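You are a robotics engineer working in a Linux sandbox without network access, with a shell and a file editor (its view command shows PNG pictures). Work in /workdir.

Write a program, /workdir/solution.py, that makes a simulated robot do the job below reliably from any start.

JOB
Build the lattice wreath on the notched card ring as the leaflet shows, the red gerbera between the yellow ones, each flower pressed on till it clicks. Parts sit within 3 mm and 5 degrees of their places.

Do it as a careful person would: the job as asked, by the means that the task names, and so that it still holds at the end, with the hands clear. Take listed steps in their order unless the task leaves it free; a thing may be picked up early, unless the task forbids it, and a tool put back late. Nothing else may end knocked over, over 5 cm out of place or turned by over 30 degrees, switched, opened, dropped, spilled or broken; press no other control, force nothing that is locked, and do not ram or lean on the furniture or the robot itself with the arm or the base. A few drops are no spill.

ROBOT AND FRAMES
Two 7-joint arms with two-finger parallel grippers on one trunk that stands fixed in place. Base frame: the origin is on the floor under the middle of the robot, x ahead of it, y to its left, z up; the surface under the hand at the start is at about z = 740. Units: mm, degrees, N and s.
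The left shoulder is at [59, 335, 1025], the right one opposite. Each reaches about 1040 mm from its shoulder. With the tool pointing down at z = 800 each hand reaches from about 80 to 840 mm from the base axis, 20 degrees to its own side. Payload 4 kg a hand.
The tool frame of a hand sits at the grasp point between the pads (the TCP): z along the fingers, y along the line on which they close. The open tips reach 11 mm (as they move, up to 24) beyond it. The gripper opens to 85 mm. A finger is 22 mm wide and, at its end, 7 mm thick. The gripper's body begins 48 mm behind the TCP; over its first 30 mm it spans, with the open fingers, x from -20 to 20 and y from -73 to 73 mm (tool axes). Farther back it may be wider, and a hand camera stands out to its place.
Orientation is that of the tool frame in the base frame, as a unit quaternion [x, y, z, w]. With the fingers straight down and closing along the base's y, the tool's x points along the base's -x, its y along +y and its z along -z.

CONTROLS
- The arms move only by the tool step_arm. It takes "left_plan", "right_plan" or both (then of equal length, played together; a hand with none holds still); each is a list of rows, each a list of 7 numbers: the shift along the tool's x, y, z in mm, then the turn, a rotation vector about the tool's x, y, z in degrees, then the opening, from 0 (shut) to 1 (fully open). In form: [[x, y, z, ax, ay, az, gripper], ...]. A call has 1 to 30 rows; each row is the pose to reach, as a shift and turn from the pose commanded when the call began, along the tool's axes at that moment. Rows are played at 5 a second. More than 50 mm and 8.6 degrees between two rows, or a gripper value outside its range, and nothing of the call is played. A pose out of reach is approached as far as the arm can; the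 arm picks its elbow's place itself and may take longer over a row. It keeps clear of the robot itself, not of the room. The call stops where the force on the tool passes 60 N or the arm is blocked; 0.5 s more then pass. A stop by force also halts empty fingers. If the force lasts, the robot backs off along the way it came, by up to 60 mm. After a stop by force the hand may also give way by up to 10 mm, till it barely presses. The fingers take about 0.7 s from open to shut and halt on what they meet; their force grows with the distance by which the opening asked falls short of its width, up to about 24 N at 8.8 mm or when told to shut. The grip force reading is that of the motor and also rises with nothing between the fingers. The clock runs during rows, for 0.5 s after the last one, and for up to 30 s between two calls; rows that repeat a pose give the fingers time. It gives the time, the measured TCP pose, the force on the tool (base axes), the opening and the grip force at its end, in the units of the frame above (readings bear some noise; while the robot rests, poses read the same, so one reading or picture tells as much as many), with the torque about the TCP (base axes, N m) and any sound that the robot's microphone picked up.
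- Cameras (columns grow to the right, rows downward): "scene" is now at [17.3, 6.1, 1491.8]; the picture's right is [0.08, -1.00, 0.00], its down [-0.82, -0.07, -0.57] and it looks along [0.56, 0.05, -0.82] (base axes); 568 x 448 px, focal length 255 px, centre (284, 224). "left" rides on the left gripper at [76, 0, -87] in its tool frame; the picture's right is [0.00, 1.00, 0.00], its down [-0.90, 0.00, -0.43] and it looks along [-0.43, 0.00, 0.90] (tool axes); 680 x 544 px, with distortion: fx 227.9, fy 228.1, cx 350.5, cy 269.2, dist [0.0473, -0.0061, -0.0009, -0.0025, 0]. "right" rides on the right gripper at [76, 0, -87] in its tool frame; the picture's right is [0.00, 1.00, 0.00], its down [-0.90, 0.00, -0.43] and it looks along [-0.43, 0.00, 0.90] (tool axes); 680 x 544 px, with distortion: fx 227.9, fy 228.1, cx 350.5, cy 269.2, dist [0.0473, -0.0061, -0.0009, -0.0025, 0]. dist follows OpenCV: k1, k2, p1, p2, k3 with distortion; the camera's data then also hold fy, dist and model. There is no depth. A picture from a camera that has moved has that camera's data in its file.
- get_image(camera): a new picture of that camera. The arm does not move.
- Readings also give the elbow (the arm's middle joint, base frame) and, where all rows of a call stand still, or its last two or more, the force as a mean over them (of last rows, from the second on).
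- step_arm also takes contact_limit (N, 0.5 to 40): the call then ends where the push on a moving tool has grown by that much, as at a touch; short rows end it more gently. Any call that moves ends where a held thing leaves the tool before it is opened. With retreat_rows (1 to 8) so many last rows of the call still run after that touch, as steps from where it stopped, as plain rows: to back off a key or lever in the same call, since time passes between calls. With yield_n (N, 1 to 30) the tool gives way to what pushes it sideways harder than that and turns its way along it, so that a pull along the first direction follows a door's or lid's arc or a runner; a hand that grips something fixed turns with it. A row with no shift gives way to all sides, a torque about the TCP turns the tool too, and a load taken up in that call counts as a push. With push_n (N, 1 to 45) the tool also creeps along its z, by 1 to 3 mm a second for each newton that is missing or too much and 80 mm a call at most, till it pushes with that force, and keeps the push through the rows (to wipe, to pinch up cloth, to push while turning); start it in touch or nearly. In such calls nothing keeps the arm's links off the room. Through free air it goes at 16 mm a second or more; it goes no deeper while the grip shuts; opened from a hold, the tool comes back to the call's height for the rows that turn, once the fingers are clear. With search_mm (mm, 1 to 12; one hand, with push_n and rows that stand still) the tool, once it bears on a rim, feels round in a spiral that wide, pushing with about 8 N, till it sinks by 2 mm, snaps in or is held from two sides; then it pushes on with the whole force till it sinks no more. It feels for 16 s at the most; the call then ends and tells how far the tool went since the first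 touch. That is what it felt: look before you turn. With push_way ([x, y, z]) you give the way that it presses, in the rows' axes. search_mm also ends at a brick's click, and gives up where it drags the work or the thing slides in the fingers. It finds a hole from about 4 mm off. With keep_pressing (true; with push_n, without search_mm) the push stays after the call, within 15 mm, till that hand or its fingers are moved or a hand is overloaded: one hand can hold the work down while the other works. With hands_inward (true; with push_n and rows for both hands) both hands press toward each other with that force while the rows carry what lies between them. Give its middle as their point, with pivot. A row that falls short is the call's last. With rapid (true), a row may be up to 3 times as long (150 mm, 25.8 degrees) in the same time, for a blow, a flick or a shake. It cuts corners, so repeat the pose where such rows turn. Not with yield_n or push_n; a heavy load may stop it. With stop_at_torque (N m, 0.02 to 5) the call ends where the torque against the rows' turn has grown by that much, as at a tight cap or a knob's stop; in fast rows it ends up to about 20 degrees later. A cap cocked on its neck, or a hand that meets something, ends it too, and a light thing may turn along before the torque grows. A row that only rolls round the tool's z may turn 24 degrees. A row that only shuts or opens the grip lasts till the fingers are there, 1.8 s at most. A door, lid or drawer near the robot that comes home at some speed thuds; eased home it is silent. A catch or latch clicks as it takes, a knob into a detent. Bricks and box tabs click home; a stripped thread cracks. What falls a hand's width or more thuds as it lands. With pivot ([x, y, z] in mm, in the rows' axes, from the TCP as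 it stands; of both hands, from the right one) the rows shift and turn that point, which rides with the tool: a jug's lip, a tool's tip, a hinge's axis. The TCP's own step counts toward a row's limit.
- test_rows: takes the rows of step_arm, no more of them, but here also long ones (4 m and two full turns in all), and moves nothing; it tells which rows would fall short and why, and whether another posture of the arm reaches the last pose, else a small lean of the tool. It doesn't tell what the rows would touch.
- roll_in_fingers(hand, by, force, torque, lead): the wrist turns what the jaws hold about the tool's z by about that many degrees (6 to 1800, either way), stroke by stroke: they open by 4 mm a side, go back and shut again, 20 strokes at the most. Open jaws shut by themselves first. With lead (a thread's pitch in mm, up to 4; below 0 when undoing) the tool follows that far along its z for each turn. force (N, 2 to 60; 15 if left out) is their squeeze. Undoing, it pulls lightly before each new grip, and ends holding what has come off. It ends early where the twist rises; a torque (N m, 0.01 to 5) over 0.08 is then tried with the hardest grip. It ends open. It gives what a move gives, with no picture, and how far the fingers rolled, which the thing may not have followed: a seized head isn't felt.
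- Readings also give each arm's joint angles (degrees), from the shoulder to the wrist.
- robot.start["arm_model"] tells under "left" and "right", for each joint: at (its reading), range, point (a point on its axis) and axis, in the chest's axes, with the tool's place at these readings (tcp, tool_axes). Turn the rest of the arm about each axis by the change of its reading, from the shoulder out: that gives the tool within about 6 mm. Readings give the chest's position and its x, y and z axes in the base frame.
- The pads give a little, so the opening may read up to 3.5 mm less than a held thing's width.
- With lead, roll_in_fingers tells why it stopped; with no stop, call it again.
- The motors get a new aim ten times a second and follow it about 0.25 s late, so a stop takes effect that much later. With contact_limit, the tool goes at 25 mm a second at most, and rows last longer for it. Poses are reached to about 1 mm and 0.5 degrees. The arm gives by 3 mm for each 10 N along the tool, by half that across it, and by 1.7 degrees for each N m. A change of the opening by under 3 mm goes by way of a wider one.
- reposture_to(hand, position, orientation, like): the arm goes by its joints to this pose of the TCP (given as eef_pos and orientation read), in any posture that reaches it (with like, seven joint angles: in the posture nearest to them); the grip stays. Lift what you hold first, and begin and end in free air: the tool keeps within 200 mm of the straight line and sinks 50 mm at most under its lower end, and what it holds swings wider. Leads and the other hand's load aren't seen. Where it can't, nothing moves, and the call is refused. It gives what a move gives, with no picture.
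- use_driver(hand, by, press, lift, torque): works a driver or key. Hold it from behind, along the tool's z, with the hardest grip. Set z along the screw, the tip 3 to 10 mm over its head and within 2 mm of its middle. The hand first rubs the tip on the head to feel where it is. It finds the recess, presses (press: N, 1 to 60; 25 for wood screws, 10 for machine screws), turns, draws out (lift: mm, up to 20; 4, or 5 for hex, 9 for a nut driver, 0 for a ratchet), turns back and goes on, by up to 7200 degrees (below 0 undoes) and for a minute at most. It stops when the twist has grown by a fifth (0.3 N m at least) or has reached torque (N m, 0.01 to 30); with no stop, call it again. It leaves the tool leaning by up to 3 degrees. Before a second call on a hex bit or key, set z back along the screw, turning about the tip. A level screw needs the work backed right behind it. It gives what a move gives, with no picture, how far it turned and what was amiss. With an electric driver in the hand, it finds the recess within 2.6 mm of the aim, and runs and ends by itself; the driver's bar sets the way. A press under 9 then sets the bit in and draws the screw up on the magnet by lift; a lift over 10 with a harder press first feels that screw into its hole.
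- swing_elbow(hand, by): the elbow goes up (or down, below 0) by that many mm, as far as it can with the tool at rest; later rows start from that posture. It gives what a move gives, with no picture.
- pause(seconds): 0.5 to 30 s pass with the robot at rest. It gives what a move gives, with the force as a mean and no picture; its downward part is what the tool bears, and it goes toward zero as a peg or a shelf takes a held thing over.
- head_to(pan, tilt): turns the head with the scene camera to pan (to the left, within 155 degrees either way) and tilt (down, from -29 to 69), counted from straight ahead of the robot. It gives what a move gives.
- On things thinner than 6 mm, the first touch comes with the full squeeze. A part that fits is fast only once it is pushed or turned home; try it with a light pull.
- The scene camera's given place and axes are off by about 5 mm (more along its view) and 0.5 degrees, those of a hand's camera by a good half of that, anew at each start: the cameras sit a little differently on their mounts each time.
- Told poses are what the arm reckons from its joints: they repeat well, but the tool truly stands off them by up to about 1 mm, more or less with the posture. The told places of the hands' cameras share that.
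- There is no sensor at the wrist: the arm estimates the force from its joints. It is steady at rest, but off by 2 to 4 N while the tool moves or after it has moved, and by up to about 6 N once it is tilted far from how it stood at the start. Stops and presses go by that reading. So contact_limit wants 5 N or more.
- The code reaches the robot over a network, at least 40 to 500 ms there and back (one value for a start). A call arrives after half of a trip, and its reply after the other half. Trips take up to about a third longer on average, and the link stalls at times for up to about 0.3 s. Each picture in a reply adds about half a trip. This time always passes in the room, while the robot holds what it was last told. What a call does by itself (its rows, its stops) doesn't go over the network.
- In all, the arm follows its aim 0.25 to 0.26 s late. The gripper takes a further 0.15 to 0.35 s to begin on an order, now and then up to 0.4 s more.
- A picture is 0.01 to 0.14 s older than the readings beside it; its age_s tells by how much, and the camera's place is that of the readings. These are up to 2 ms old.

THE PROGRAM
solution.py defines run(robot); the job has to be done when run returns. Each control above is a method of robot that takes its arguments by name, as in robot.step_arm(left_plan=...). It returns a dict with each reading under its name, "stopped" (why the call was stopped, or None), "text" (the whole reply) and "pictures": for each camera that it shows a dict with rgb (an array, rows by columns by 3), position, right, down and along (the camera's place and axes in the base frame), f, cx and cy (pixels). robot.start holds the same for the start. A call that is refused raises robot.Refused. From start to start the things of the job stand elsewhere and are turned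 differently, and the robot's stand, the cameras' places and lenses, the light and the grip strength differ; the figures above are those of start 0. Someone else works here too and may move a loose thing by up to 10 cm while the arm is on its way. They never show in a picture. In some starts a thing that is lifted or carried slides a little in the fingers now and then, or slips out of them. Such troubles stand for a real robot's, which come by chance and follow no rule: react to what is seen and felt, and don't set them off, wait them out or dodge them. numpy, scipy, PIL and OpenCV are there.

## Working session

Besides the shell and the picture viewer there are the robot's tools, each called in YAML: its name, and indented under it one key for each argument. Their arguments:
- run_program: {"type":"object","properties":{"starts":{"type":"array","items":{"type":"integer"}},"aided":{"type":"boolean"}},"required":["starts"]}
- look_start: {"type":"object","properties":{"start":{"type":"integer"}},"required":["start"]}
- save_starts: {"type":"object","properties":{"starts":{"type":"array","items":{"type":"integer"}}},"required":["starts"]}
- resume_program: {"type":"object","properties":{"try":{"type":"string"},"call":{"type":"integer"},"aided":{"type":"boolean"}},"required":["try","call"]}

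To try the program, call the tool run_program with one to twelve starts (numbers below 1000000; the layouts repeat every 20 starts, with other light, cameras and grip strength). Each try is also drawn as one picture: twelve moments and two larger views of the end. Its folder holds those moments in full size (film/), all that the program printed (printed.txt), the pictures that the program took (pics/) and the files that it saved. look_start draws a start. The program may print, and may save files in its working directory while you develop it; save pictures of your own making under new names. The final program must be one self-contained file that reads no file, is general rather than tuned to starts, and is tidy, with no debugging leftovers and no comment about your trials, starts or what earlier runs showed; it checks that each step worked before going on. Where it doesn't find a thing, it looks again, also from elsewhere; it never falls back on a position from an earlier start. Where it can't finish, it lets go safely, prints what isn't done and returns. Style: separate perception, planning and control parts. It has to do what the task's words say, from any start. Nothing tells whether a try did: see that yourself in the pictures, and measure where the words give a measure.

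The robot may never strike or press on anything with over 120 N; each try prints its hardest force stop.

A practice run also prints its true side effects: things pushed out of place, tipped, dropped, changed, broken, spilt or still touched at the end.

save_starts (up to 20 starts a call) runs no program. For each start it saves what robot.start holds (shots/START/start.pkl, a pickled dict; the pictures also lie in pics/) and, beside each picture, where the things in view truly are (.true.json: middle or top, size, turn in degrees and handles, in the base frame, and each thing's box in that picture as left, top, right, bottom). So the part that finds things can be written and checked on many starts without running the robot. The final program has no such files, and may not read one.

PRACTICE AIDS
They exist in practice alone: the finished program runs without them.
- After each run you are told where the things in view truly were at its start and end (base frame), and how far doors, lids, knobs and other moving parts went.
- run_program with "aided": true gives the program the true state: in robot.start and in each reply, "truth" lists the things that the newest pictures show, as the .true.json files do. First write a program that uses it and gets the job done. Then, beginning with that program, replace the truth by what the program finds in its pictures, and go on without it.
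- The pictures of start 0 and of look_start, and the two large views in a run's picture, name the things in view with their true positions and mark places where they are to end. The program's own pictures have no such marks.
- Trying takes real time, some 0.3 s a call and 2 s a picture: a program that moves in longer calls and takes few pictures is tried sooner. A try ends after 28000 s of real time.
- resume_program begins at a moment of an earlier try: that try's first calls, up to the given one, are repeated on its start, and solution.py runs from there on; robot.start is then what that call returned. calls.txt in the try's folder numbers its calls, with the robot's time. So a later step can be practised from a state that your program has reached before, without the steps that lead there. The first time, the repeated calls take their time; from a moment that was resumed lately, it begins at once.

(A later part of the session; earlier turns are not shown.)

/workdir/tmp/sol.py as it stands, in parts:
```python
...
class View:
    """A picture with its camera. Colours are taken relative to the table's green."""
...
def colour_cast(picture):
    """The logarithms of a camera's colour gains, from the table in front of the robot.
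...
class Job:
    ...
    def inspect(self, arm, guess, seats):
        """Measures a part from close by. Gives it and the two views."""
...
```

View /workdir/runs/043_start2051/film.png

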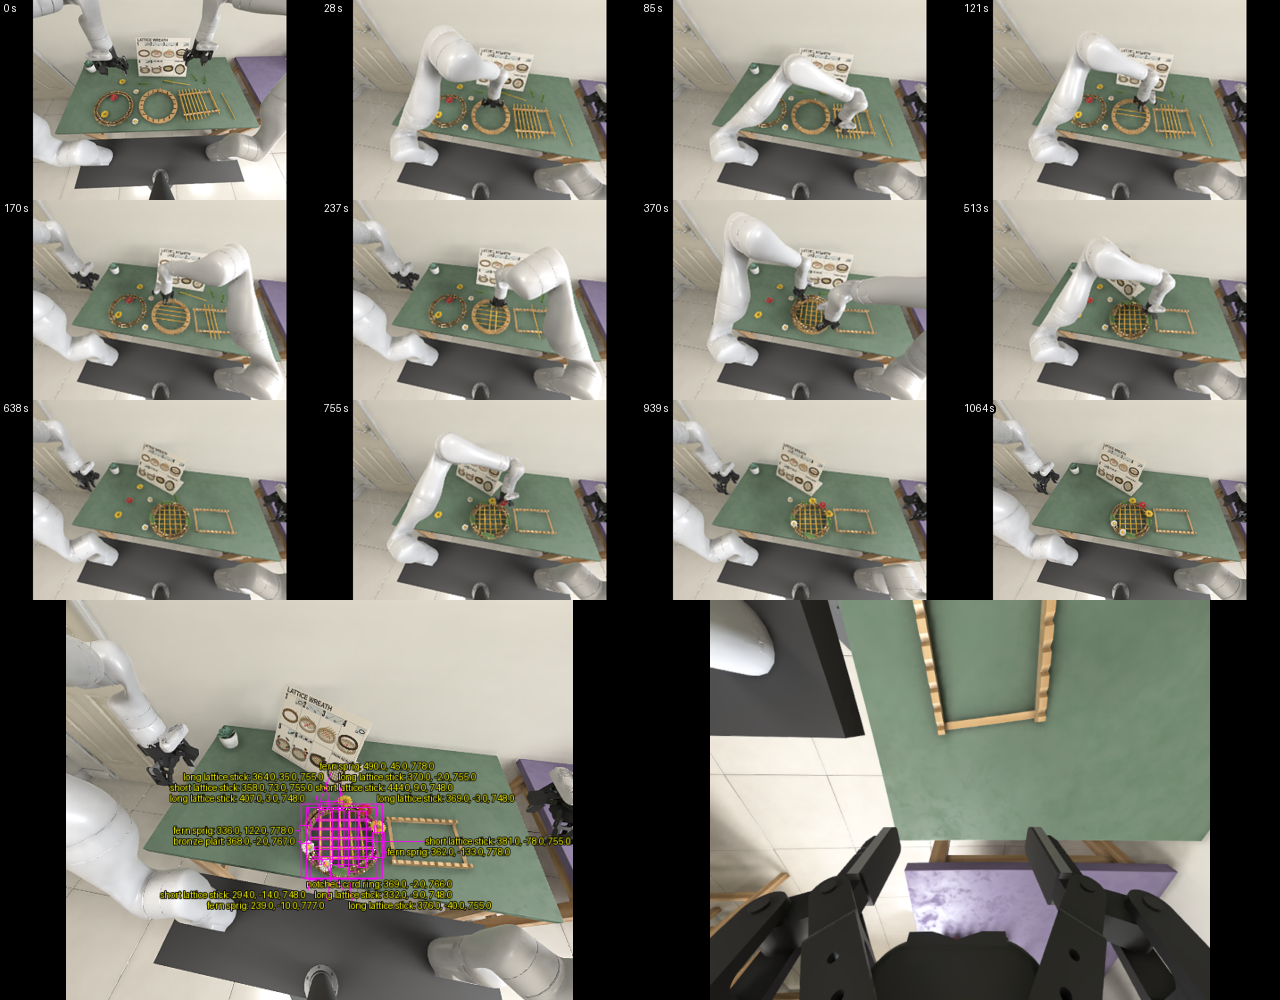

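```bash
cd /workdir; cat tmp/leaf.py; grep -n "done the plait" runs/043_start2051/printed.txt; awk '/done the plait/{f=1} f' runs/043_start2051/printed.txt | cut -c1-210 | grep -v "^ *$" | head -150
```

```text
"""Pixels by which the leaflet's print moved against the room between early and last film pictures."""
import sys,glob,cv2,numpy as np
from scipy import ndimage as N
S=cv2.SIFT_create(contrastThreshold=0.015); M=cv2.BFMatcher()
def feats(f):
    im=cv2.imread(f); k,d=S.detectAndCompute(cv2.resize(cv2.cvtColor(im,cv2.COLOR_BGR2GRAY),None,fx=2,fy=2,interpolation=cv2.INTER_CUBIC),None)
    return im,np.array([p.pt for p in k])/2,d
def one(d):
    F=sorted(glob.glob(d+'/film/*.png')); last,P,D=feats(F[-1])
    L=cv2.cvtColor(last,cv2.COLOR_BGR2GRAY).astype(np.float32); L-=cv2.GaussianBlur(L,(0,0),1.5); lum=last.min(axis=2).astype(np.float32)
    ink=(N.maximum_filter(lum,7)>.85*np.percentile(lum,95))&(np.abs(L)>12)
    dens=N.uniform_filter(ink.astype(np.float32),(50,70)); y,x=np.unravel_index(dens.argmax(),dens.shape); best=(0,-1)
    for f in F[:4]:
        if int(f.split('_')[-1][:-5])>90 and f not in F[:2]: continue
        _,Q,E=feats(f); m=[a for a,b in M.knnMatch(D,E,k=2) if a.distance<.75*b.distance]
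        p,q=P[[a.queryIdx for a in m]],Q[[a.trainIdx for a in m]]; off=np.abs(p-[x,y])
        on=(off<[42,32]).all(axis=1); room=(off>[70,55]).any(axis=1)
        H,_=cv2.findHomography(p[room],q[room],cv2.RANSAC,1.0)
        if H is None or on.sum()<5: continue
        r=cv2.perspectiveTransform(p[on][None],H)[0]-q[on]
        best=max(best,(int(on.sum()),float(np.median(np.linalg.norm(r,axis=1)))))
    return best[1]
for run in sys.argv[1:]:
    X={d.split('start')[-1]:one(d) for d in sorted(glob.glob(f'../runs/{run}_start*'))}
    print(run,len(X),'median %.2f px'%np.median(list(X.values())),{k:round(v,1) for k,v in X.items() if not 0<=v<1.5})
84:#251 t=384.4 done the plait; ring [400.06  -5.23] 1.57 true-est [-1.06  1.23  0.  ] yaw -89.0 tilt 0
#251 t=384.4 done the plait; ring [400.06  -5.23] 1.57 true-est [-1.06  1.23  0.  ] yaw -89.0 tilt 0
  #257 seen right fern [625.94 -54.67 740.  ] yaw -85.0 tilt 0.0 L 0.0 true-est [-0.99 -0.01 -0.5 ] yaw -85.0 tilt 0
  #257 grasp cost 12 hold 0 tips [625.94 -54.67 741.5 ] lean [ 0. -0.  0.] yaw 95 
  #262 picked fern in hand [-0.87  0.02 25.09] w 15.9 off aim [ 0.45 -0.1  -0.18] yaw -85.3 tilt 0.2 tw 291 q7 -104.8 true-est [-0.25 -0.79  0.16] yaw -86.0 tilt 0
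  #265 lower fern in hand [-0.88 -0.11 25.08] w 15.9 off aim [-0.28  0.09 -0.16] yaw 17.6 tilt 0.3 tw 220 q7 -50.2 true-est [ 0.43 -0.35 -0.24] yaw 17.0 tilt 0
  #266 release fern in hand [-0.88 -0.11 25.08] w 15.9 off aim [ 0.46  0.89 -0.09] yaw 17.6 tilt 0.3 tw 220 q7 -50.6 true-est [ 0.63 -0.15  0.56] yaw 17.0 tilt 0
  #270 leaf off 0.0 match 0.84 seat yaw 17.7 true-est [ 1.02 -0.25 -0.5 ] yaw 17.0 tilt 0
#270 t=415.7 done a fern; ring [399.62  -4.68] 1.46 true-est [-0.62  0.68  0.  ] yaw -89.0 tilt 0
  #274 seen right fern [ 635.58 -341.55  740.  ] yaw 24.8 tilt 0.0 L 0.0 true-est [-0.81  0.08 -0.5 ] yaw 24.0 tilt 0
  #274 grasp cost 6 hold 0 tips [ 635.58 -341.55  741.5 ] lean [ 0. -0.  0.] yaw 205 
  #279 picked fern in hand [-0.15 -0.16 25.48] w 15.9 off aim [0.07 0.11 0.22] yaw 24.7 tilt 0.1 tw 155 q7 14.4 true-est [ 0.27 -0.15 -0.  ] yaw 25.0 tilt 0
  #282 lower fern in hand [-0.13 -1.5  25.42] w 14.7 off aim [-0.09  0.29  0.43] yaw 96.8 tilt 0.4 tw 105 q7 51.9 true-est [  6.87  -0.01 -19.36] yaw 89.0 tilt 22
  #283 release fern in hand [-0.13 -1.5  25.42] w 14.7 off aim [0.94 0.24 2.06] yaw 97.2 tilt 0.2 tw 105 q7 50.8 true-est [ 7.29  3.27 -3.49] yaw 89.0 tilt 1
  #287 leaf off -25.0 match 0.06 seat yaw 100.3 true-est [ 33.43 -26.24 -16.5 ] yaw 88.0 tilt 90
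  #289 swing {'hand': 'right', 'by': 150} [27.3, 40.9, -17.8, 87.5, 14.3, 53.8, 61.8] 107
  #290 leaf off -24.8 match 0.10 seat yaw 100.4 true-est [ 33.73 -26.44 -16.5 ] yaw 88.0 tilt 90
Trouble with a fern: it doesn't show on its peg
  #296 seen right fern [ 600.41 -404.43  740.  ] yaw -13.8 tilt 0.0 L 0.0 true-est [-0.58  0.48 -0.5 ] yaw -14.0 tilt 0
  #296 grasp cost 2 hold 0 tips [ 600.41 -404.43  741.5 ] lean [ 0. -0.  0.] yaw 166 
  #301 picked fern in hand [-0.78 -0.22 25.49] w 15.9 off aim [ 0.08 -0.3   0.14] yaw -13.2 tilt 0.1 tw 186 q7 3.6 true-est [ 0.  -0.9  0.1] yaw -14.0 tilt 0
  #304 lower fern in hand [-1.06 -0.04 25.27] w 15.9 off aim [ 0.1  -0.45 -0.12] yaw 100.1 tilt 0.2 tw 123 q7 48.1 true-est [-0.58  0.95 -1.27] yaw 100.0 tilt 2
  #305 release fern in hand [-1.06 -0.04 25.27] w 15.9 off aim [-0.04 -0.12  0.21] yaw 100.1 tilt 0.3 tw 123 q7 47.8 true-est [-0.37  1.43 -0.93] yaw 100.0 tilt 2
  #309 leaf off -0.8 match 0.84 seat yaw 100.5 true-est [-0.33  0.13 -0.5 ] yaw 100.0 tilt 0
#309 t=474.1 done a fern; ring [366.77   1.79] 8.66 true-est [-0.77  0.21  0.  ] yaw -82.0 tilt 0
  #316 seen left fern [586.65 213.68 740.  ] yaw -134.0 tilt 0.0 L 0.0 true-est [-1.35  0.77 -0.5 ] yaw -134.0 tilt 0
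  #316 grasp cost 58 hold 0 tips [586.65 213.68 741.5 ] lean [ 0. -0.  0.] yaw 46 
  #318 step_arm stopped in row 8 (left hand): the force on the tool changed by as much as was asked; the commanded pose now lies on the row's line, as far along as the tool got None [([586.6, 214.8, 771.6], 28.
Trouble with a fern: something is in the way of the fingers
  #324 seen left fern [586.42 213.68 740.  ] yaw -133.2 tilt 0.0 L 0.0 true-est [-1.56  1.19 -0.5 ] yaw -134.0 tilt 0
  #324 grasp cost 141 hold 40 tips [583.   210.03 741.5 ] lean [ 0. -0.  0.] yaw 47 
  #329 picked fern in hand [-5.88 -1.15 25.47] w 19.5 off aim [-0.15 -0.19 -0.09] yaw -135.5 tilt 0.4 tw 60 q7 118.7 true-est [-1.48 -0.73  0.57] yaw -136.0 tilt 0
  #332 lower fern in hand [-5.95 -0.94 25.4 ] w 19.5 off aim [ 0.23 -0.23 -0.65] yaw -173.0 tilt 0.2 tw 62 q7 111.4 true-est [-0.69  0.03  0.49] yaw -174.0 tilt 0
  #333 release fern in hand [-5.95 -0.94 25.4 ] w 19.2 off aim [ 0.04 -0.07  0.17] yaw -173.1 tilt 0.2 tw 62 q7 111.0 true-est [-1.27  0.65  0.29] yaw -174.0 tilt 0
  #337 leaf off 0.8 match 0.85 seat yaw -173.0 true-est [-1.55 -0.03 -0.5 ] yaw -173.0 tilt 0
#337 t=518.8 done a fern; ring [367.13   0.81] 8.76 true-est [-1.13  1.19  0.  ] yaw -82.0 tilt 0
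  #344 seen right fern [522.04 -53.4  740.  ] yaw 48.0 tilt 0.0 L 0.0 true-est [-0.15 -1.15 -0.5 ] yaw 48.0 tilt 179
  #353 seen left fern [522.21 -54.82 749.  ] yaw 48.3 tilt 180.0 L 0.0 true-est [-0.18  0.12 -0.5 ] yaw 48.0 tilt 179
  #353 grasp cost 473 hold 410 tips [522.21 -54.82 744.5 ] lean [ 0. -0.  0.] yaw 168 MAKESHIFT
Trouble with a fern: something is in the way of the fingers
  #362 seen right fern [521.91 -54.11 749.  ] yaw 46.8 tilt 180.0 L 0.0 true-est [-1.77  1.24 -0.5 ] yaw 47.0 tilt 179
  #368 seen right fern [530.82 -44.23 749.  ] yaw 35.5 tilt 180.0 L 0.0 true-est [-0.67  0.22 -0.5 ] yaw 35.0 tilt 179
  #368 grasp cost 446 hold 410 tips [530.82 -44.23 744.5 ] lean [ 0. -0.  0.] yaw 186 MAKESHIFT
  #370 step_arm stopped in row 8 (right hand): the force on the tool changed by as much as was asked; the commanded pose now lies on the row's line, as far along as the tool got None [([531.1, -44.2, 772.4], 28
Trouble with a fern: the fingers closed to 0 mm, not 16
  #378 seen right fern [530.87 -42.56 749.  ] yaw 36.5 tilt 180.0 L 0.0 true-est [-1.25  0.9  -0.5 ] yaw 37.0 tilt 179
  #387 seen left fern [531.03 -42.58 749.  ] yaw 36.5 tilt 180.0 L 0.0 true-est [-1.41  0.92 -0.5 ] yaw 37.0 tilt 179
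  #387 grasp cost 151 hold 0 tips [526.54 -45.9  745.46] lean [-20.82  28.13   0.  ] yaw 216 MAKESHIFT
  #389 step_arm stopped in row 5 (left hand): the force on the tool changed by as much as was asked; the commanded pose now lies on the row's line, as far along as the tool got None [([539.3, -37.5, 789.6], 27.
Trouble with a fern: something is in the way of the fingers
Trouble with a fern: none is to be seen
  #418 seen right fern [530.79 -42.21 740.  ] yaw 23.8 tilt 0.0 L 0.0 true-est [-1.35  0.48 -0.5 ] yaw 24.0 tilt 179
  #418 grasp cost 122 hold 40 tips [535.36 -40.19 741.5 ] lean [ 0. -0.  0.] yaw 204 
  #423 picked fern in hand [-5.72  0.2  25.38] w 19.2 off aim [ 0.09 -0.16 -0.07] yaw 24.6 tilt 0.2 tw 188 q7 1.6 true-est [ 0.39 -0.48 -0.68] yaw 25.0 tilt 179
  #426 lower fern in hand [-5.6  -0.4  25.47] w 18.9 off aim [ 0.38 -0.18 -0.31] yaw -97.5 tilt 0.4 tw 341 q7 -123.9 true-est [ 0.09 -0.78 -5.25] yaw -97.0 tilt 170
  #427 release fern in hand [-5.6  -0.4  25.47] w 18.3 off aim [0.16 0.29 0.12] yaw -97.5 tilt 0.2 tw 341 q7 -121.3 true-est [-0.59 -1.37 -2.68] yaw -97.0 tilt 175
  #431 swing {'hand': 'right', 'by': 150} [80.6, 31.4, 23.4, 106.8, -17.0, 45.3, -145.0] 341
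  #432 leaf off -0.5 match 0.81 seat yaw -97.0 true-est [-0.6  0.9 -2.5] yaw -97.0 tilt 177
#432 t=707.3 done a fern; ring [366.38   0.64] 9.22 true-est [-0.38  0.36  0.  ] yaw -81.0 tilt 0
  #438 seen left yellow [630.27 300.05 740.  ] yaw 0.0 tilt 0.0 L 0.0 
  #438 grasp cost 2 hold 0 tips [630.27 300.05 745.2 ] lean [ 0. -0.  0.] yaw 90 
  #443 picked yellow in hand [-0.43 -0.2  25.78] w 54.9 off aim [ 0.17 -0.11  0.17] yaw -89.9 tilt 0.2 tw 94 q7 77.5 
  #446 lower yellow in hand [-0.64  0.05 25.62] w 54.9 off aim [ 0.38  0.28 -0.03] yaw -119.6 tilt 0.2 tw 98 q7 68.4 
  #447 step_arm None snap [([496.4, 0.3, 808.4], 54.9)]
  #447 release yellow in hand [-0.64  0.05 25.62] w 54.9 off aim [-0.4  -0.29  5.67] yaw -119.6 tilt 0.2 tw 98 q7 68.0 
#449 t=738.0 done a yellow flower; ring [367.02  -0.21] 9.10 true-est [-1.02  1.21  0.  ] yaw -81.0 tilt 0
  #453 seen left red [473.26 344.13 740.  ] yaw 0.0 tilt 0.0 L 0.0 
  #453 grasp cost 35 hold 0 tips [473.26 344.13 745.2 ] lean [ 0. -0.  0.] yaw 105 
  #458 picked red in hand [-0.8  -0.31 25.18] w 54.9 off aim [ 0.13 -0.37  0.11] yaw -74.8 tilt 0.1 tw 104 q7 67.0 
  #461 lower red in hand [-0.75 -0.2  25.23] w 54.9 off aim [-0.12  0.05 -0.33] yaw -155.9 tilt 0.2 tw 69 q7 92.5 
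  #462 step_arm None snap [([471.6, -77.5, 808.1], 54.9)]
  #462 release red in hand [-0.75 -0.2  25.23] w 54.9 off aim [-0.35 -0.05  5.76] yaw -155.8 tilt 0.4 tw 69 q7 92.0 
#464 t=762.0 done a red flower; ring [367.62  -0.82] 8.94 true-est [0.38 0.82 0.  ] yaw -81.0 tilt 0
  #469 seen right yellow [333.93 385.2  740.  ] yaw 0.0 tilt 0.0 L 0.0 
  #469 grasp cost 72 hold 0 tips [333.93 385.2  745.2 ] lean [ 9.66 -2.59  0.  ] yaw 255 
  #474 picked yellow in hand [ 0.66  0.04 25.91] w 54.0 off aim [0.34 0.02 0.09] yaw 75.1 tilt 0.1 tw 174 q7 0.1 
  #477 lower yellow in hand [ 0.06  0.22 25.44] w 54.0 off aim [-0.19  0.72 -0.11] yaw 122.8 tilt 0.2 tw 88 q7 68.2 
  #478 step_arm stopped in row 6 (right hand): the force on the tool changed by as much as was asked; the commanded pose now lies on the row's line, as far along as the tool got snap [([410.2, -128.8, 808.0], 5
  #478 release yellow in hand [ 0.06  0.22 25.44] w 54.0 off aim [0. 0. 0.] yaw 122.8 tilt 0.4 tw 88 q7 67.3 
#480 t=794.7 done a yellow flower; ring [368.41  -1.07] 9.21 true-est [-0.41 -0.93  0.  ] yaw -81.0 tilt 0
  #482 swing {'hand': 'right', 'by': 150} [49.2, 35.5, -20.4, 102.6, 16.4, 44.7, 71.9] 93
  #485 seen right white [272.3  163.05 740.  ] yaw 0.0 tilt 0.0 L 0.0 
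  #485 grasp cost 4 hold 0 tips [272.3  163.05 745.2 ] lean [ 0. -0.  0.] yaw 315 
  #490 picked white in hand [ 0.24 -0.15 27.18] w 43.5 off aim [0.08 0.1  0.11] yaw 135.1 tilt 0.1 tw 112 q7 57.5 
  #493 lower white in hand [ 1.03 -0.07 27.81] w 43.5 off aim [0.04 0.12 0.15] yaw 5.6 tilt 0.2 tw 236 q7 -43.5 
  #494 step_arm None snap [([292.9, 104.4, 810.3], 43.5)]
  #494 release white in hand [ 1.03 -0.07 27.81] w 43.5 off aim [0.85 0.54 5.17] yaw 5.6 tilt 0.2 tw 236 q7 -42.9 
#496 t=820.5 done a white flower; ring [369.01  -1.55] 9.23 true-est [-1.01 -0.45  0.  ] yaw -81.0 tilt 0
  #501 seen left white [519.85 176.95 744.2 ] yaw 4.6 tilt 40.0 L 0.0 
  #508 seen right white [518.79 175.76 745.73] yaw 5.5 tilt 39.0 L 0.0 
  #508 grasp cost 28 hold 12 tips [507.61 180.36 744.87] lean [ 0. -0.  0.] yaw 345 MAKESHIFT
  #512 picked white in hand [-12.24  -1.54  21.18] w 44.1 off aim [-0.02  0.11  0.39] yaw 167.0 tilt 39.0 tw 64 q7 102.3 
  #512 PUT DOWN white at [314.   246.69 768.32] lean [ -4.98 -38.57   0.  ]
  #514 ODD {'right hand out of reach, approached as far as the arm can': 'row 1 (row 1: the arm would meet the other arm; short by 7.0 mm and 6.0 degrees)'}
  #515 swing {'hand': 'right', 'by': 150} [69.0, 58.4, -29.8, 68.7, 65.5, 76.8, -109.5] 240
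  #516 ODD {'right hand out of reach, approached as far as the arm can': 'row 1 (row 1: the arm would meet the other arm; short by 7.0 mm and 6.0 degrees)'}
Trouble with a white flower: out of reach
  #516 PUT DOWN white at [507.61 180.36 766.69] lean [ 0. -0.  0.]
  #517 lower white in hand [-12.24  -1.54  21.18] w 44.1 off aim [ 0.19 -0.02  0.13] yaw 167.3 tilt 39.1 tw 64 q7 94.8 
  #518 release white in hand [-12.24  -1.54  21.18] w 44.1 off aim [ 0.19  0.04 -0.21] yaw 167.1 tilt 38.8 tw 64 q7 94.1 
  #522 swing {'hand': 'right', 'by': 150} [-47.9, 12.8, -24.1, 104.3, 5.4, 64.1, 112.0] 63
  #523 REPOSTURE [-27.204011076069623, 15.0, 0.0, 100.0, 0.0, 65.0, 117.20401107606963] [-32.1, 11.0, -4.9, 105.3, 1.1, 63.6, 116.8] [380.0, -498.6, 989.8]
  #529 seen left white [520.19 176.82 745.1 ] yaw 4.8 tilt 40.5 L 0.0 
  #536 seen right white [519.43 175.92 745.39] yaw 5.6 tilt 39.3 L 0.0 
  #536 grasp cost 27 hold 11 tips [508.14 180.45 744.57] lean [ 0. -0.  0.] yaw 345 MAKESHIFT
  #540 picked white in hand [-11.84  -1.46  21.15] w 44.1 off aim [ 0.07 -0.44  0.36] yaw 167.1 tilt 39.3 tw 64 q7 107.9 
  #540 PUT DOWN white at [314.63 247.32 768.09] lean [ -4.73 -39.27   0.  ]
  #542 ODD {'right hand out of reach, approached as far as the arm can': 'row 1 (row 1: the arm would meet the other arm; short by 8.0 mm and 6.0 degrees)'}
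  #543 swing {'hand': 'right', 'by': 150} [66.5, 60.4, -36.5, 68.8, 71.4, 80.7, -111.1] 239
  #544 ODD {'right hand out of reach, approached as far as the arm can': 'row 1 (row 1: the arm would meet the other arm; short by 8.0 mm and 6.0 degrees)'}
Trouble with a white flower: out of reach
  #544 PUT DOWN white at [508.14 180.45 766.39] lean [ 0. -0.  0.]
  #545 lower white in hand [-11.84  -1.46  21.15] w 44.1 off aim [-0.16  0.19 -0.18] yaw 166.9 tilt 39.7 tw 64 q7 93.8 
  #546 release white in hand [-11.84  -1.46  21.15] w 44.1 off aim [ 0.06  0.05 -0.2 ] yaw 166.8 tilt 39.7 tw 64 q7 93.1 
  #550 swing {'hand': 'right', 'by': 150} [-44.3, 12.1, -19.4, 104.7, 4.5, 64.0, 113.1] 63
  #551 REPOSTURE [-27.204011076069623, 15.0, 0.0, 100.0, 0.0, 65.0, 117.20401107606963] [-29.8, 11.0, -2.0, 105.1, 0.4, 64.0, 117.5] [379.9, -499.5, 990.3]
  #557 seen left white [519.02 176.17 744.66] yaw 4.1 tilt 40.1 L 0.0 
  #564 seen right white [517.99 175.06 745.35] yaw 5.3 tilt 39.0 L 0.0 
  #564 grasp cost 26 hold 10 tips [506.72 179.39 744.82] lean [ 0. -0.  0.] yaw 345 MAKESHIFT
  #568 picked white in hand [-12.04  -1.26  21.71] w 44.1 off aim [-0.08 -0.31  0.1 ] yaw 166.6 tilt 39.0 tw 64 q7 107.4 
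  #568 PUT DOWN white at [346.18 245.94 767.68] lean [ -4.06 -38.86   0.  ]
  #570 lower white in hand [-12.04  -1.26  21.71] w 44.1 off aim [ 0.02 -0.17 -0.04] yaw -0.1 tilt 0.1 tw 244 q7 -104.9 
  #571 release white in hand [-12.04  -1.26  21.71] w 44.1 off aim [-0.28 -0.04 -0.3 ] yaw 0.0 tilt 0.1 tw 244 q7 -106.8 
  #573 ODD {'right hand out of reach, approached as far as the arm can': 'row 1 (row 1: the arm would meet the other arm; short by 8.0 mm and 0.0 degrees)'}
  #574 swing {'hand': 'right', 'by': 150} [87.0, 61.6, 11.1, 71.0, 37.9, 52.8, -106.7] 244
  #575 ODD {'right hand out of reach, approached as far as the arm can': 'row 1 (row 1: the arm would meet the other arm; short by 13.0 mm and 0.0 degrees)'}
Trouble with a white flower: out of reach
  #577 swing {'hand': 'right', 'by': 150} [-52.4, 13.1, -29.9, 104.3, 7.3, 64.5, 109.8] 63
  #578 REPOSTURE [-27.204011076069623, 15.0, 0.0, 100.0, 0.0, 65.0, 117.20401107606963] [-30.1, 11.0, -2.4, 105.1, 0.6, 63.8, 117.8] [380.5, -500.1, 990.1]
  #585 seen right white [349.09 243.47 740.  ] yaw 0.0 tilt 0.0 L 0.0 
  #585 grasp cost 3 hold 0 tips [349.09 243.47 745.2 ] lean [ 0. -0.  0.] yaw 330 
  #590 picked white in hand [ 1.   -0.14 27.18] w 43.2 off aim [0.34 0.16 0.33] yaw 149.9 tilt 0.1 tw 93 q7 73.4 
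  #593 lower white in hand [ 1.48 -0.27 27.56] w 43.2 off aim [0.19 0.39 0.02] yaw 43.0 tilt 0.2 tw 201 q7 -21.0 
  #594 step_arm stopped in row 6 (right hand): the force on the tool changed by as much as was asked; the commanded pose now lies on the row's line, as far along as the tool got snap [([243.8, 35.7, 809.9], 43.
  #594 release white in hand [ 1.48 -0.27 27.56] w 43.2 off aim [0. 0. 0.] yaw 43.1 tilt 0.2 tw 200 q7 -21.0 
#596 t=1029.4 done a white flower; ring [368.95  -1.62] 9.42 true-est [ 0.05 -0.38  0.  ] yaw -81.0 tilt 0
  #599 leaf off -0.8 match 0.72 seat yaw 101.1 true-est [-0.79  0.75 -0.5 ] yaw 101.0 tilt 0
#599 t=1036.0 done the last look at a fern; ring [369.77  -3.24] 9.32 true-est [-0.77  1.24  0.  ] yaw -81.0 tilt 0
  #602 leaf off 0.5 match 0.72 seat yaw -172.2 true-est [-1.84 -0.16 -0.5 ] yaw -173.0 tilt 0
#602 t=1041.5 done the last look at a fern; ring [369.44  -2.96] 9.63 true-est [-0.44  0.96  0.  ] yaw -81.0 tilt 0
  #605 leaf off -2.0 match 0.77 seat yaw 25.3 true-est [ 0.11 -0.84 -0.5 ] yaw 23.0 tilt 0
  #605 NUDGE
  #607 swing {'hand': 'left', 'by': 150} [26.2, 29.0, -14.1, 123.9, 14.4, 28.4, 103.3] 63
  #613 leaf off -1.5 match 0.80 seat yaw 25.5 true-est [ 0.52 -0.96 -0.5 ] yaw 23.0 tilt 0
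#613 t=1059.0 done the last look at a fern; ring [369.64  -2.47] 9.34 true-est [-0.64  0.47  0.  ] yaw -81.0 tilt 0
  #615 leaf off 0.0 match 0.80 seat yaw -96.6 true-est [-0.79  1.42 -1.5 ] yaw -96.0 tilt 178
#615 t=1060.9 done the last look at a fern; ring [369.52  -3.07] 9.58 true-est [-0.52  1.07  0.  ] yaw -81.0 tilt 0
The wreath is built.
```

```bash
cd /workdir; head -12 runs/043_start2051/printed.txt | cut -c1-200; ls runs/043_start2051/pics | head -8; grep -n "def spot_leaflet" -A48 src/c_ring.py src/d_parts.py | cut -d- -f3- | cut -c1-140; grep -n LEAFLET src/a_model.py; sed -n 276,284p runs/043_start2051/calls.txt | cut -c1-300; cat tmp/pc.py
```

```text
  #10 step_arm stopped in row 8 (left hand): the force on the tool changed by as much as was asked; the commanded pose now lies on the row's line, as far along as the tool got None [([397.0, -2.5, 764
  #20 mount left [ 0.9   2.61 -0.33  0.34  0.2   0.03] he 0.12
#20 t=30.5 done the set-up of the left hand; ring [397.66  -0.72] 0.11 true-est [-0.66  0.72  0.  ] yaw -90.0 tilt 0
  #23 swing {'hand': 'right', 'by': 150} [32.4, 34.4, -14.7, 90.1, 9.7, 56.5, 129.8] 43
  #26 step_arm stopped in row 8 (right hand): the force on the tool changed by as much as was asked; the commanded pose now lies on the row's line, as far along as the tool got None [([394.8, -3.5, 76
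  #36 swing {'hand': 'right', 'by': 150} [59.1, 33.9, 19.5, 96.0, -13.4, 52.5, -104.6] 297
  #37 mount right [ 3.06  0.57  6.97  0.08  0.02 -0.  ] he 0.32
#37 t=62.8 done the set-up of the right hand; ring [397.29  -0.32] 0.11 true-est [-0.29  0.32  0.  ] yaw -90.0 tilt 0
  #44 seen left long [ 394.39 -186.    758.21] yaw 6.2 tilt 0.4 L 263.3 true-est [-0.39  1.   -1.21] yaw 6.0 tilt 0
  #44 grasp cost 54 hold 0 tips [ 338.71 -192.    752.35] lean [ 0. -0.  0.] yaw 6 
  #48 picked long in hand [-55.56   0.    19.2 ] w 6.9 off aim [-0.17  0.18  0.34] yaw -173.7 tilt 0.4 tw 68 q7 92.8 true-est [ 0.2  -0.31 -1.01] yaw 6.0 tilt 1
  #51 lower long in hand [-55.54   0.    19.2 ] w 6.9 off aim [-0.25 -0.18  0.04] yaw -90.0 tilt 0.0 tw 139 q7 33.0 true-est [-0.7   0.12 -0.53] yaw 90.0 tilt 1
000_left.json
000_left.png
000_right.json
000_right.png
000_scene.json
000_scene.png
005_scene.json
005_scene.png
src/c_ring.py:56:def spot_leaflet(view):
    """The middle of the leaflet's lower edge, x pointing behind it, or None."""
    grid = view.footprint(0, 0.2)
    bare = view.sample(grid.points, view.bare)
    x, y = np.mgrid[-55:56, -55:56] / grid.scale

    def best_at(yaw):
        c, s, _ = heading(yaw)
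        behind, beside = x * c + y * s, np.abs(y * c - x * s) - LEAFLET_WIDTH / 2
        table = [(np.abs(behind + 15) < 15) & (beside < 0),
                 (np.abs(behind - 15) < 15) & (np.abs(beside - 20) < 20)]
        paper = [(np.abs(behind - 25) < 25) & (beside < 0) & (beside > -w) for w in (40, np.inf)]
        kernel = sum(a / a.sum() - b / b.sum() for a, b in zip(table, paper)) / 2
        point, score = grid.peak(correlate(bare, kernel))
        return Frame.level(point, yaw), score

    leaflet, score = max(map(best_at, np.arange(-30, 31, 2.0)), key=lambda found: found[1])
    return leaflet if score > 0.6 else None


def ring_outline(filled):
    """Points on the edges of the ring's top face, with normals that lead off the face."""
    points, normals = [], []
    outward = heading(np.arange(1, 360, 2.0))
    for radius, sign in ((RING_OUTER, 1), (RING_INNER, -1)):
        to_notch = np.abs(np.abs(outward[:, :2, None]) * radius - NOTCH_PITCH * np.arange(3))
        whole = to_notch.min(axis=(1, 2)) > 6.5
        points += list(outward[whole] * radius)
        normals += list(outward[whole] * sign)
    for slot in SLOTS:
        if slot in filled:
            continue
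        frame, end = slot.frame, STICK_LENGTH[slot.kind] / 2 + NOTCH_PLAY
        for way in (-1, 1):
            for side in (-1, 1):
                for along in np.arange(slot.free_span + 6, end - 2, 2.5):
                    points.append(frame([way * along, side * NOTCH_WIDTH / 2, 0]))
                    normals.append(-side * frame.axes[:, 1])
                points.append(frame([way * end, side, 0]))
                normals.append(-way * frame.axes[:, 0])
    return np.array(points) * [1, 1, 0] + UP * RING_HEIGHT, np.array(normals)


def picture_normals(view, points, normals):
    """Pixels of points on level lines, and the lines' normals in the picture."""
    pixels = view.project(points)
    along = unit(view.project(points + np.cross(normals, UP)) - pixels)
    across = view.project(points + normals) - pixels
    return pixels, unit(across - along * (across * along).sum(axis=1, keepdims=True))
40:LEAFLET_WIDTH, LEAFLET_HEIGHT, LEAFLET_LEAN = 420.0, 250.0, 35.0
276 425.9 s step_arm
277 427.3 s step_arm
278 427.4 s get_image
279 429.0 s step_arm
280 432.6 s step_arm
281 432.7 s get_image
282 434.8 s step_arm
283 436.8 s step_arm
284 438.4 s step_arm
import json, cv2, numpy as np
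def pic(f):
    d={k:(np.array(v) if isinstance(v,list) else v) for k,v in json.load(open(f[:-4]+'.json')).items()}
    d['rgb']=cv2.imread(f)[...,::-1].copy(); return d
```

```bash
cd /workdir/tmp; ls ../runs/043_start2051/pics/*scene*.png; cat > t95.py <<'E'
import sys,glob; from pc import *; import sol; from sol import *
np.set_printoptions(suppress=True,precision=1)
import inspect
src=inspect.getsource(spot_leaflet).replace('return leaflet if score > 0.6 else None','return leaflet,score').replace('def spot_leaflet','def sl')
exec(src,sol.__dict__)
for d in sorted(sum((glob.glob(f'../runs/{r}*') for r in sys.argv[1:]),[])):
    out=[]
    for f in sorted(glob.glob(d+'/pics/*scene.png'))[1:3]:
        p=pic(f); l,s=sol.sl(View(p,colour_cast(p))); out.append(f'{f[-13:-10]} {l.origin[:2]} {l.yaw:.0f} {s:.2f}')
    print(d[-14:],' | '.join(out))
E
python3 t95.py 043_start 041_start2051
```

```text
../runs/043_start2051/pics/000_scene.png
../runs/043_start2051/pics/005_scene.png
../runs/043_start2051/pics/007_scene.png
/041_start2051 005 [694.9 -39.4] -4 0.88 | 007 [694.8 -39.4] -4 0.88
/043_start2041 005 [741.1  32. ] -6 0.85 | 007 [741.2  32. ] -6 0.86
/043_start2042 006 [817.2 130.7] -2 0.91 | 008 [817.2 130.9] -2 0.91
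/043_start2051 005 [695.2 -39.4] -4 0.89 | 007 [695.2 -39.4] -4 0.89
/043_start2052 005 [853.5 139.2] -6 0.88 | 007 [853.6 139.1] -6 0.89
/043_start2058 005 [812.8  52.2] -4 0.87 | 007 [812.5  50.4] -4 0.87
/043_start2059 006 [762.2 -47.3] 0 0.87 | 008 [762.2 -47.3] 0 0.87
/043_start2061 005 [746.8  35.5] -6 0.89 | 007 [746.7  35.5] -6 0.89
```

View /workdir/runs/043_start2051/pics/005_scene.png

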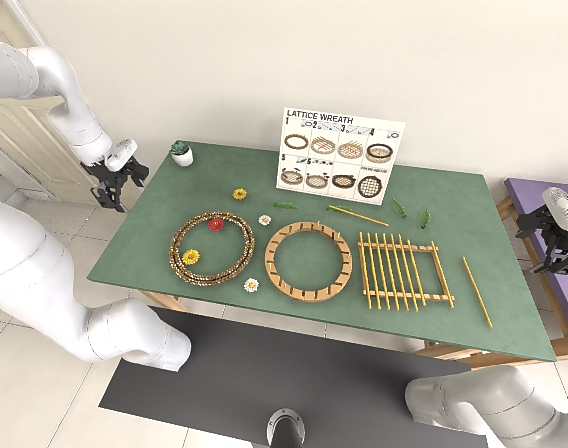

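```bash
cd /workdir/tmp; cat mont.py; python3 mont.py 043_start2051 255 297; sed -n 252,297p ../runs/043_start2051/calls.txt | tr '\n' ';'
```

```text
"""python3 mont.py RUNFOLDER a b [cols] [scale]: the program's pictures numbered a..b -> o.png"""
import sys,glob,cv2,json,numpy as np
d='../runs/'+sys.argv[1]; a,b=int(sys.argv[2]),int(sys.argv[3]); n=int(sys.argv[4]) if len(sys.argv)>4 else 4; s=float(sys.argv[5]) if len(sys.argv)>5 else .55
I=[]
for f in sorted(glob.glob(d+'/pics/*.png')):
    k=int(f.split('/')[-1].split('_')[0])
    if a<=k<=b:
        im=cv2.resize(cv2.imread(f),(int(680*s),int(544*s)),interpolation=cv2.INTER_AREA); p=np.round(json.load(open(f[:-4]+'.json'))['position']).astype(int)
        cv2.putText(im,f"{f.split('/')[-1][:5]} {p}",(4,im.shape[0]-8),0,.5,(255,0,255),1); I.append(im)
I+=[I[0]*0]*(-len(I)%n)
cv2.imwrite('o.png',np.vstack([np.hstack(I[i:i+n]) for i in range(0,len(I),n)]))
252 388.7 s step_arm;253 393.5 s step_arm;254 395.0 s step_arm;255 395.1 s get_image;256 396.4 s step_arm;257 396.5 s get_image;258 398.6 s step_arm;259 400.8 s step_arm;260 402.3 s step_arm;261 402.4 s get_image;262 404.0 s step_arm;263 408.2 s step_arm;264 408.3 s get_image;265 409.7 s step_arm;266 411.6 s step_arm;267 412.8 s step_arm;268 414.0 s step_arm;269 415.7 s step_arm;270 415.8 s get_image;271 419.6 s step_arm;272 419.7 s get_image;273 421.1 s step_arm;274 421.3 s get_image;275 423.6 s step_arm;276 425.9 s step_arm;277 427.3 s step_arm;278 427.4 s get_image;279 429.0 s step_arm;280 432.6 s step_arm;281 432.7 s get_image;282 434.8 s step_arm;283 436.8 s step_arm;284 438.4 s step_arm;285 439.6 s step_arm;286 441.4 s step_arm;287 441.5 s get_image;288 443.2 s step_arm;289 444.8 s swing_elbow;290 444.9 s get_image;291 446.7 s step_arm;292 446.9 s get_image;293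 452.7 s step_arm;294 452.8 s get_image;295 454.1 s step_arm;296 454.2 s get_image;297 456.6 s step_arm;
```

View /workdir/tmp/o.png

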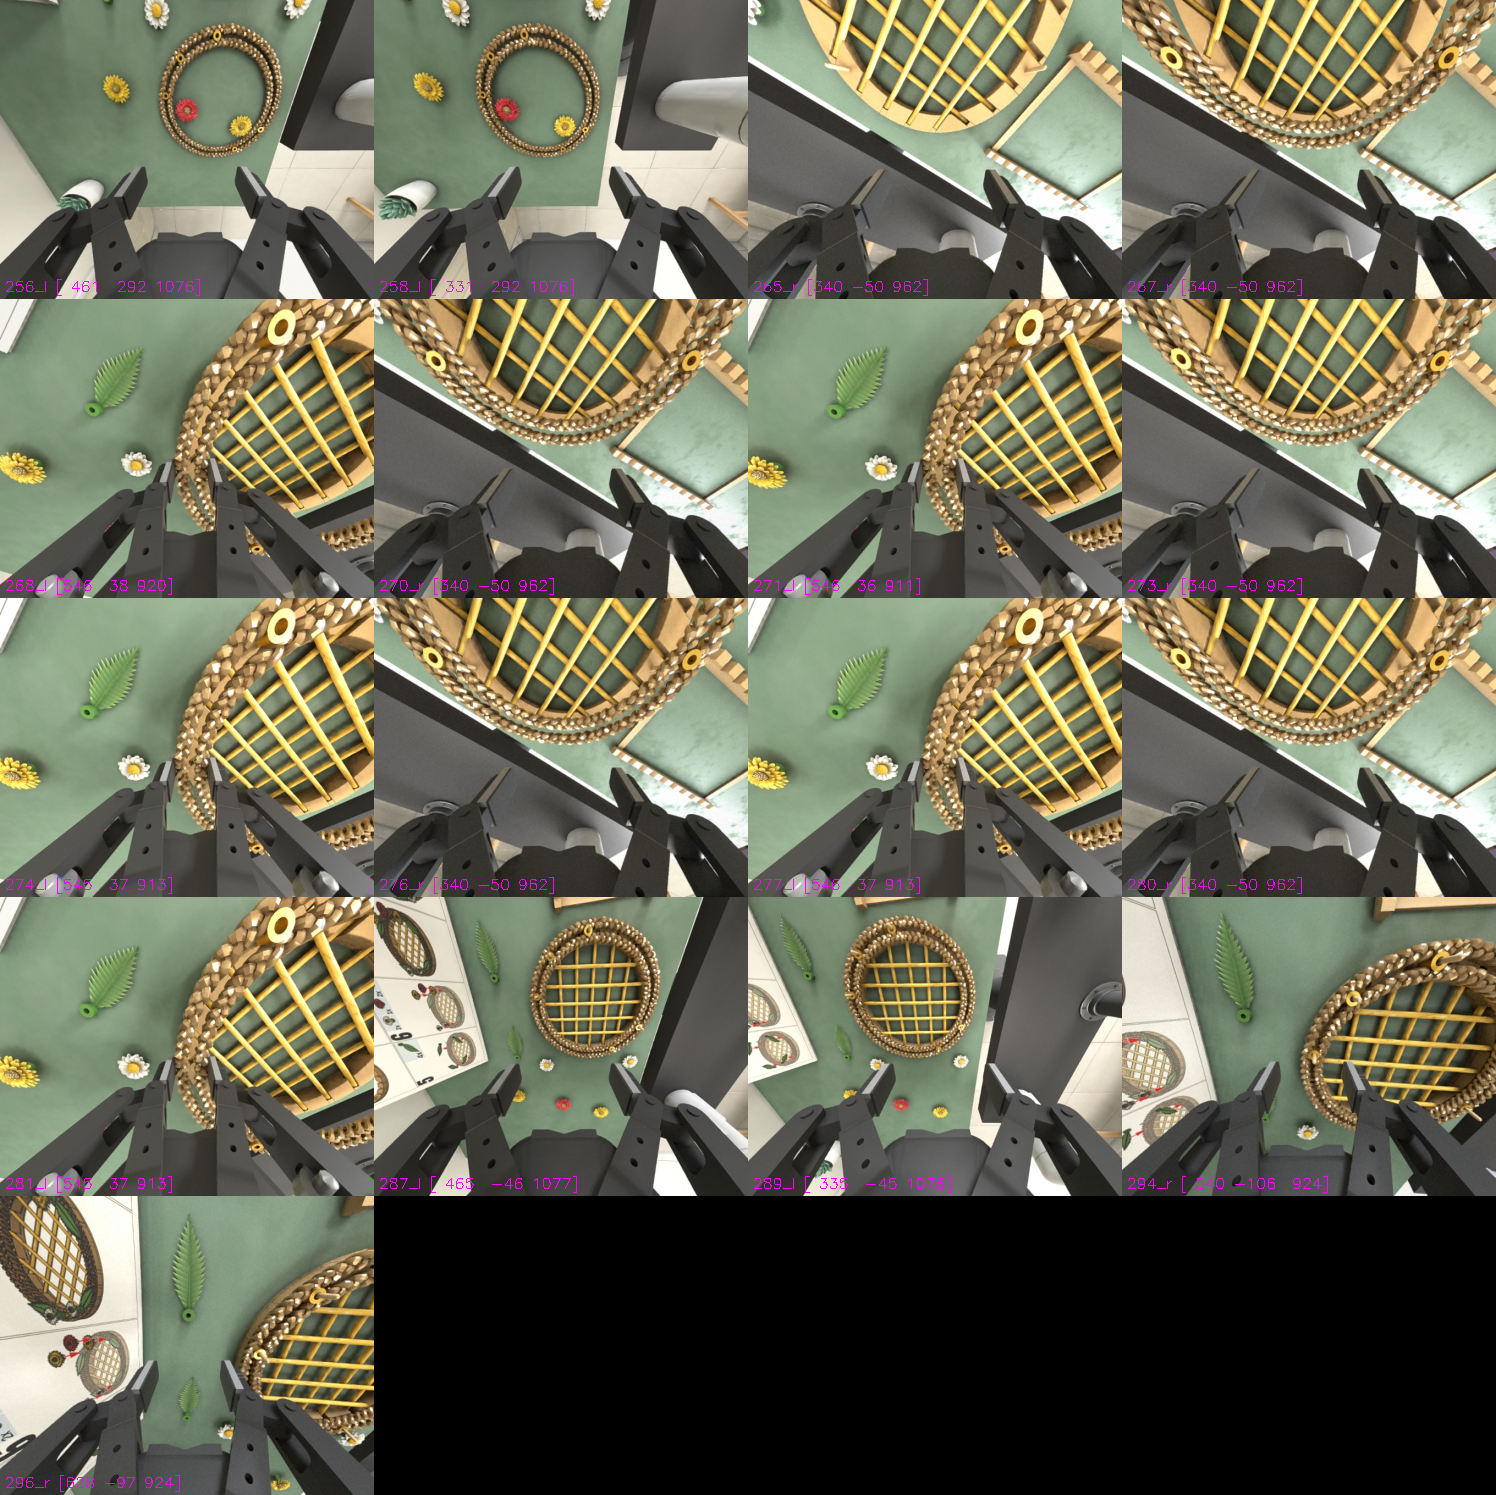

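```bash
cd /workdir/tmp; python3 mont.py 043_start2051 309 335 4 0.55
```

```text
(no output)
```

View /workdir/tmp/o.png

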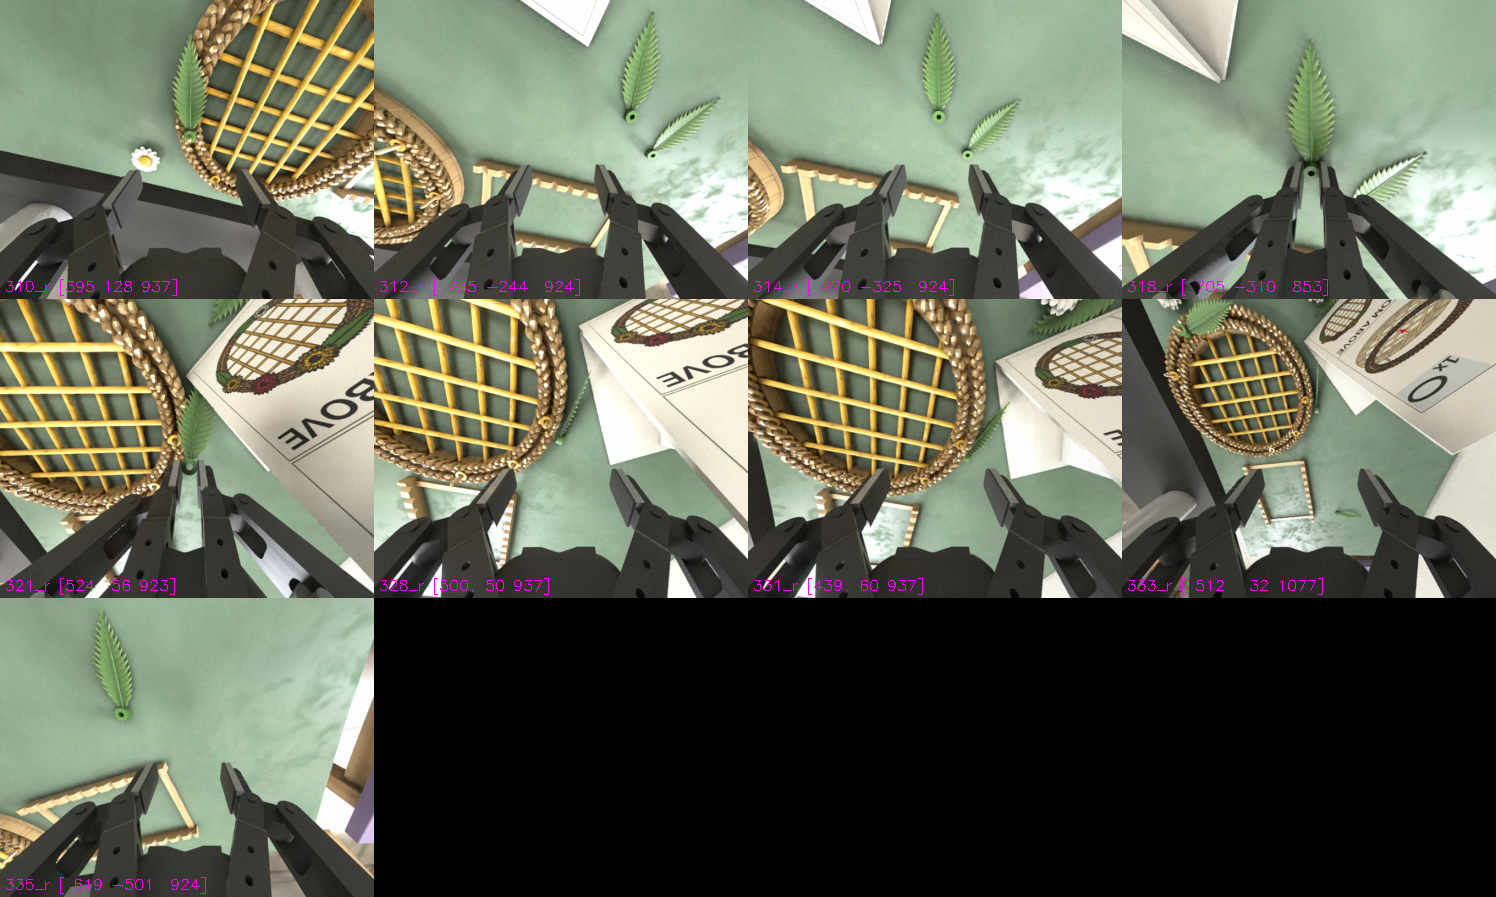

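```bash
cd /workdir/tmp; python3 mont.py 043_start2051 318 321 2 1.15
```

```text
(no output)
```

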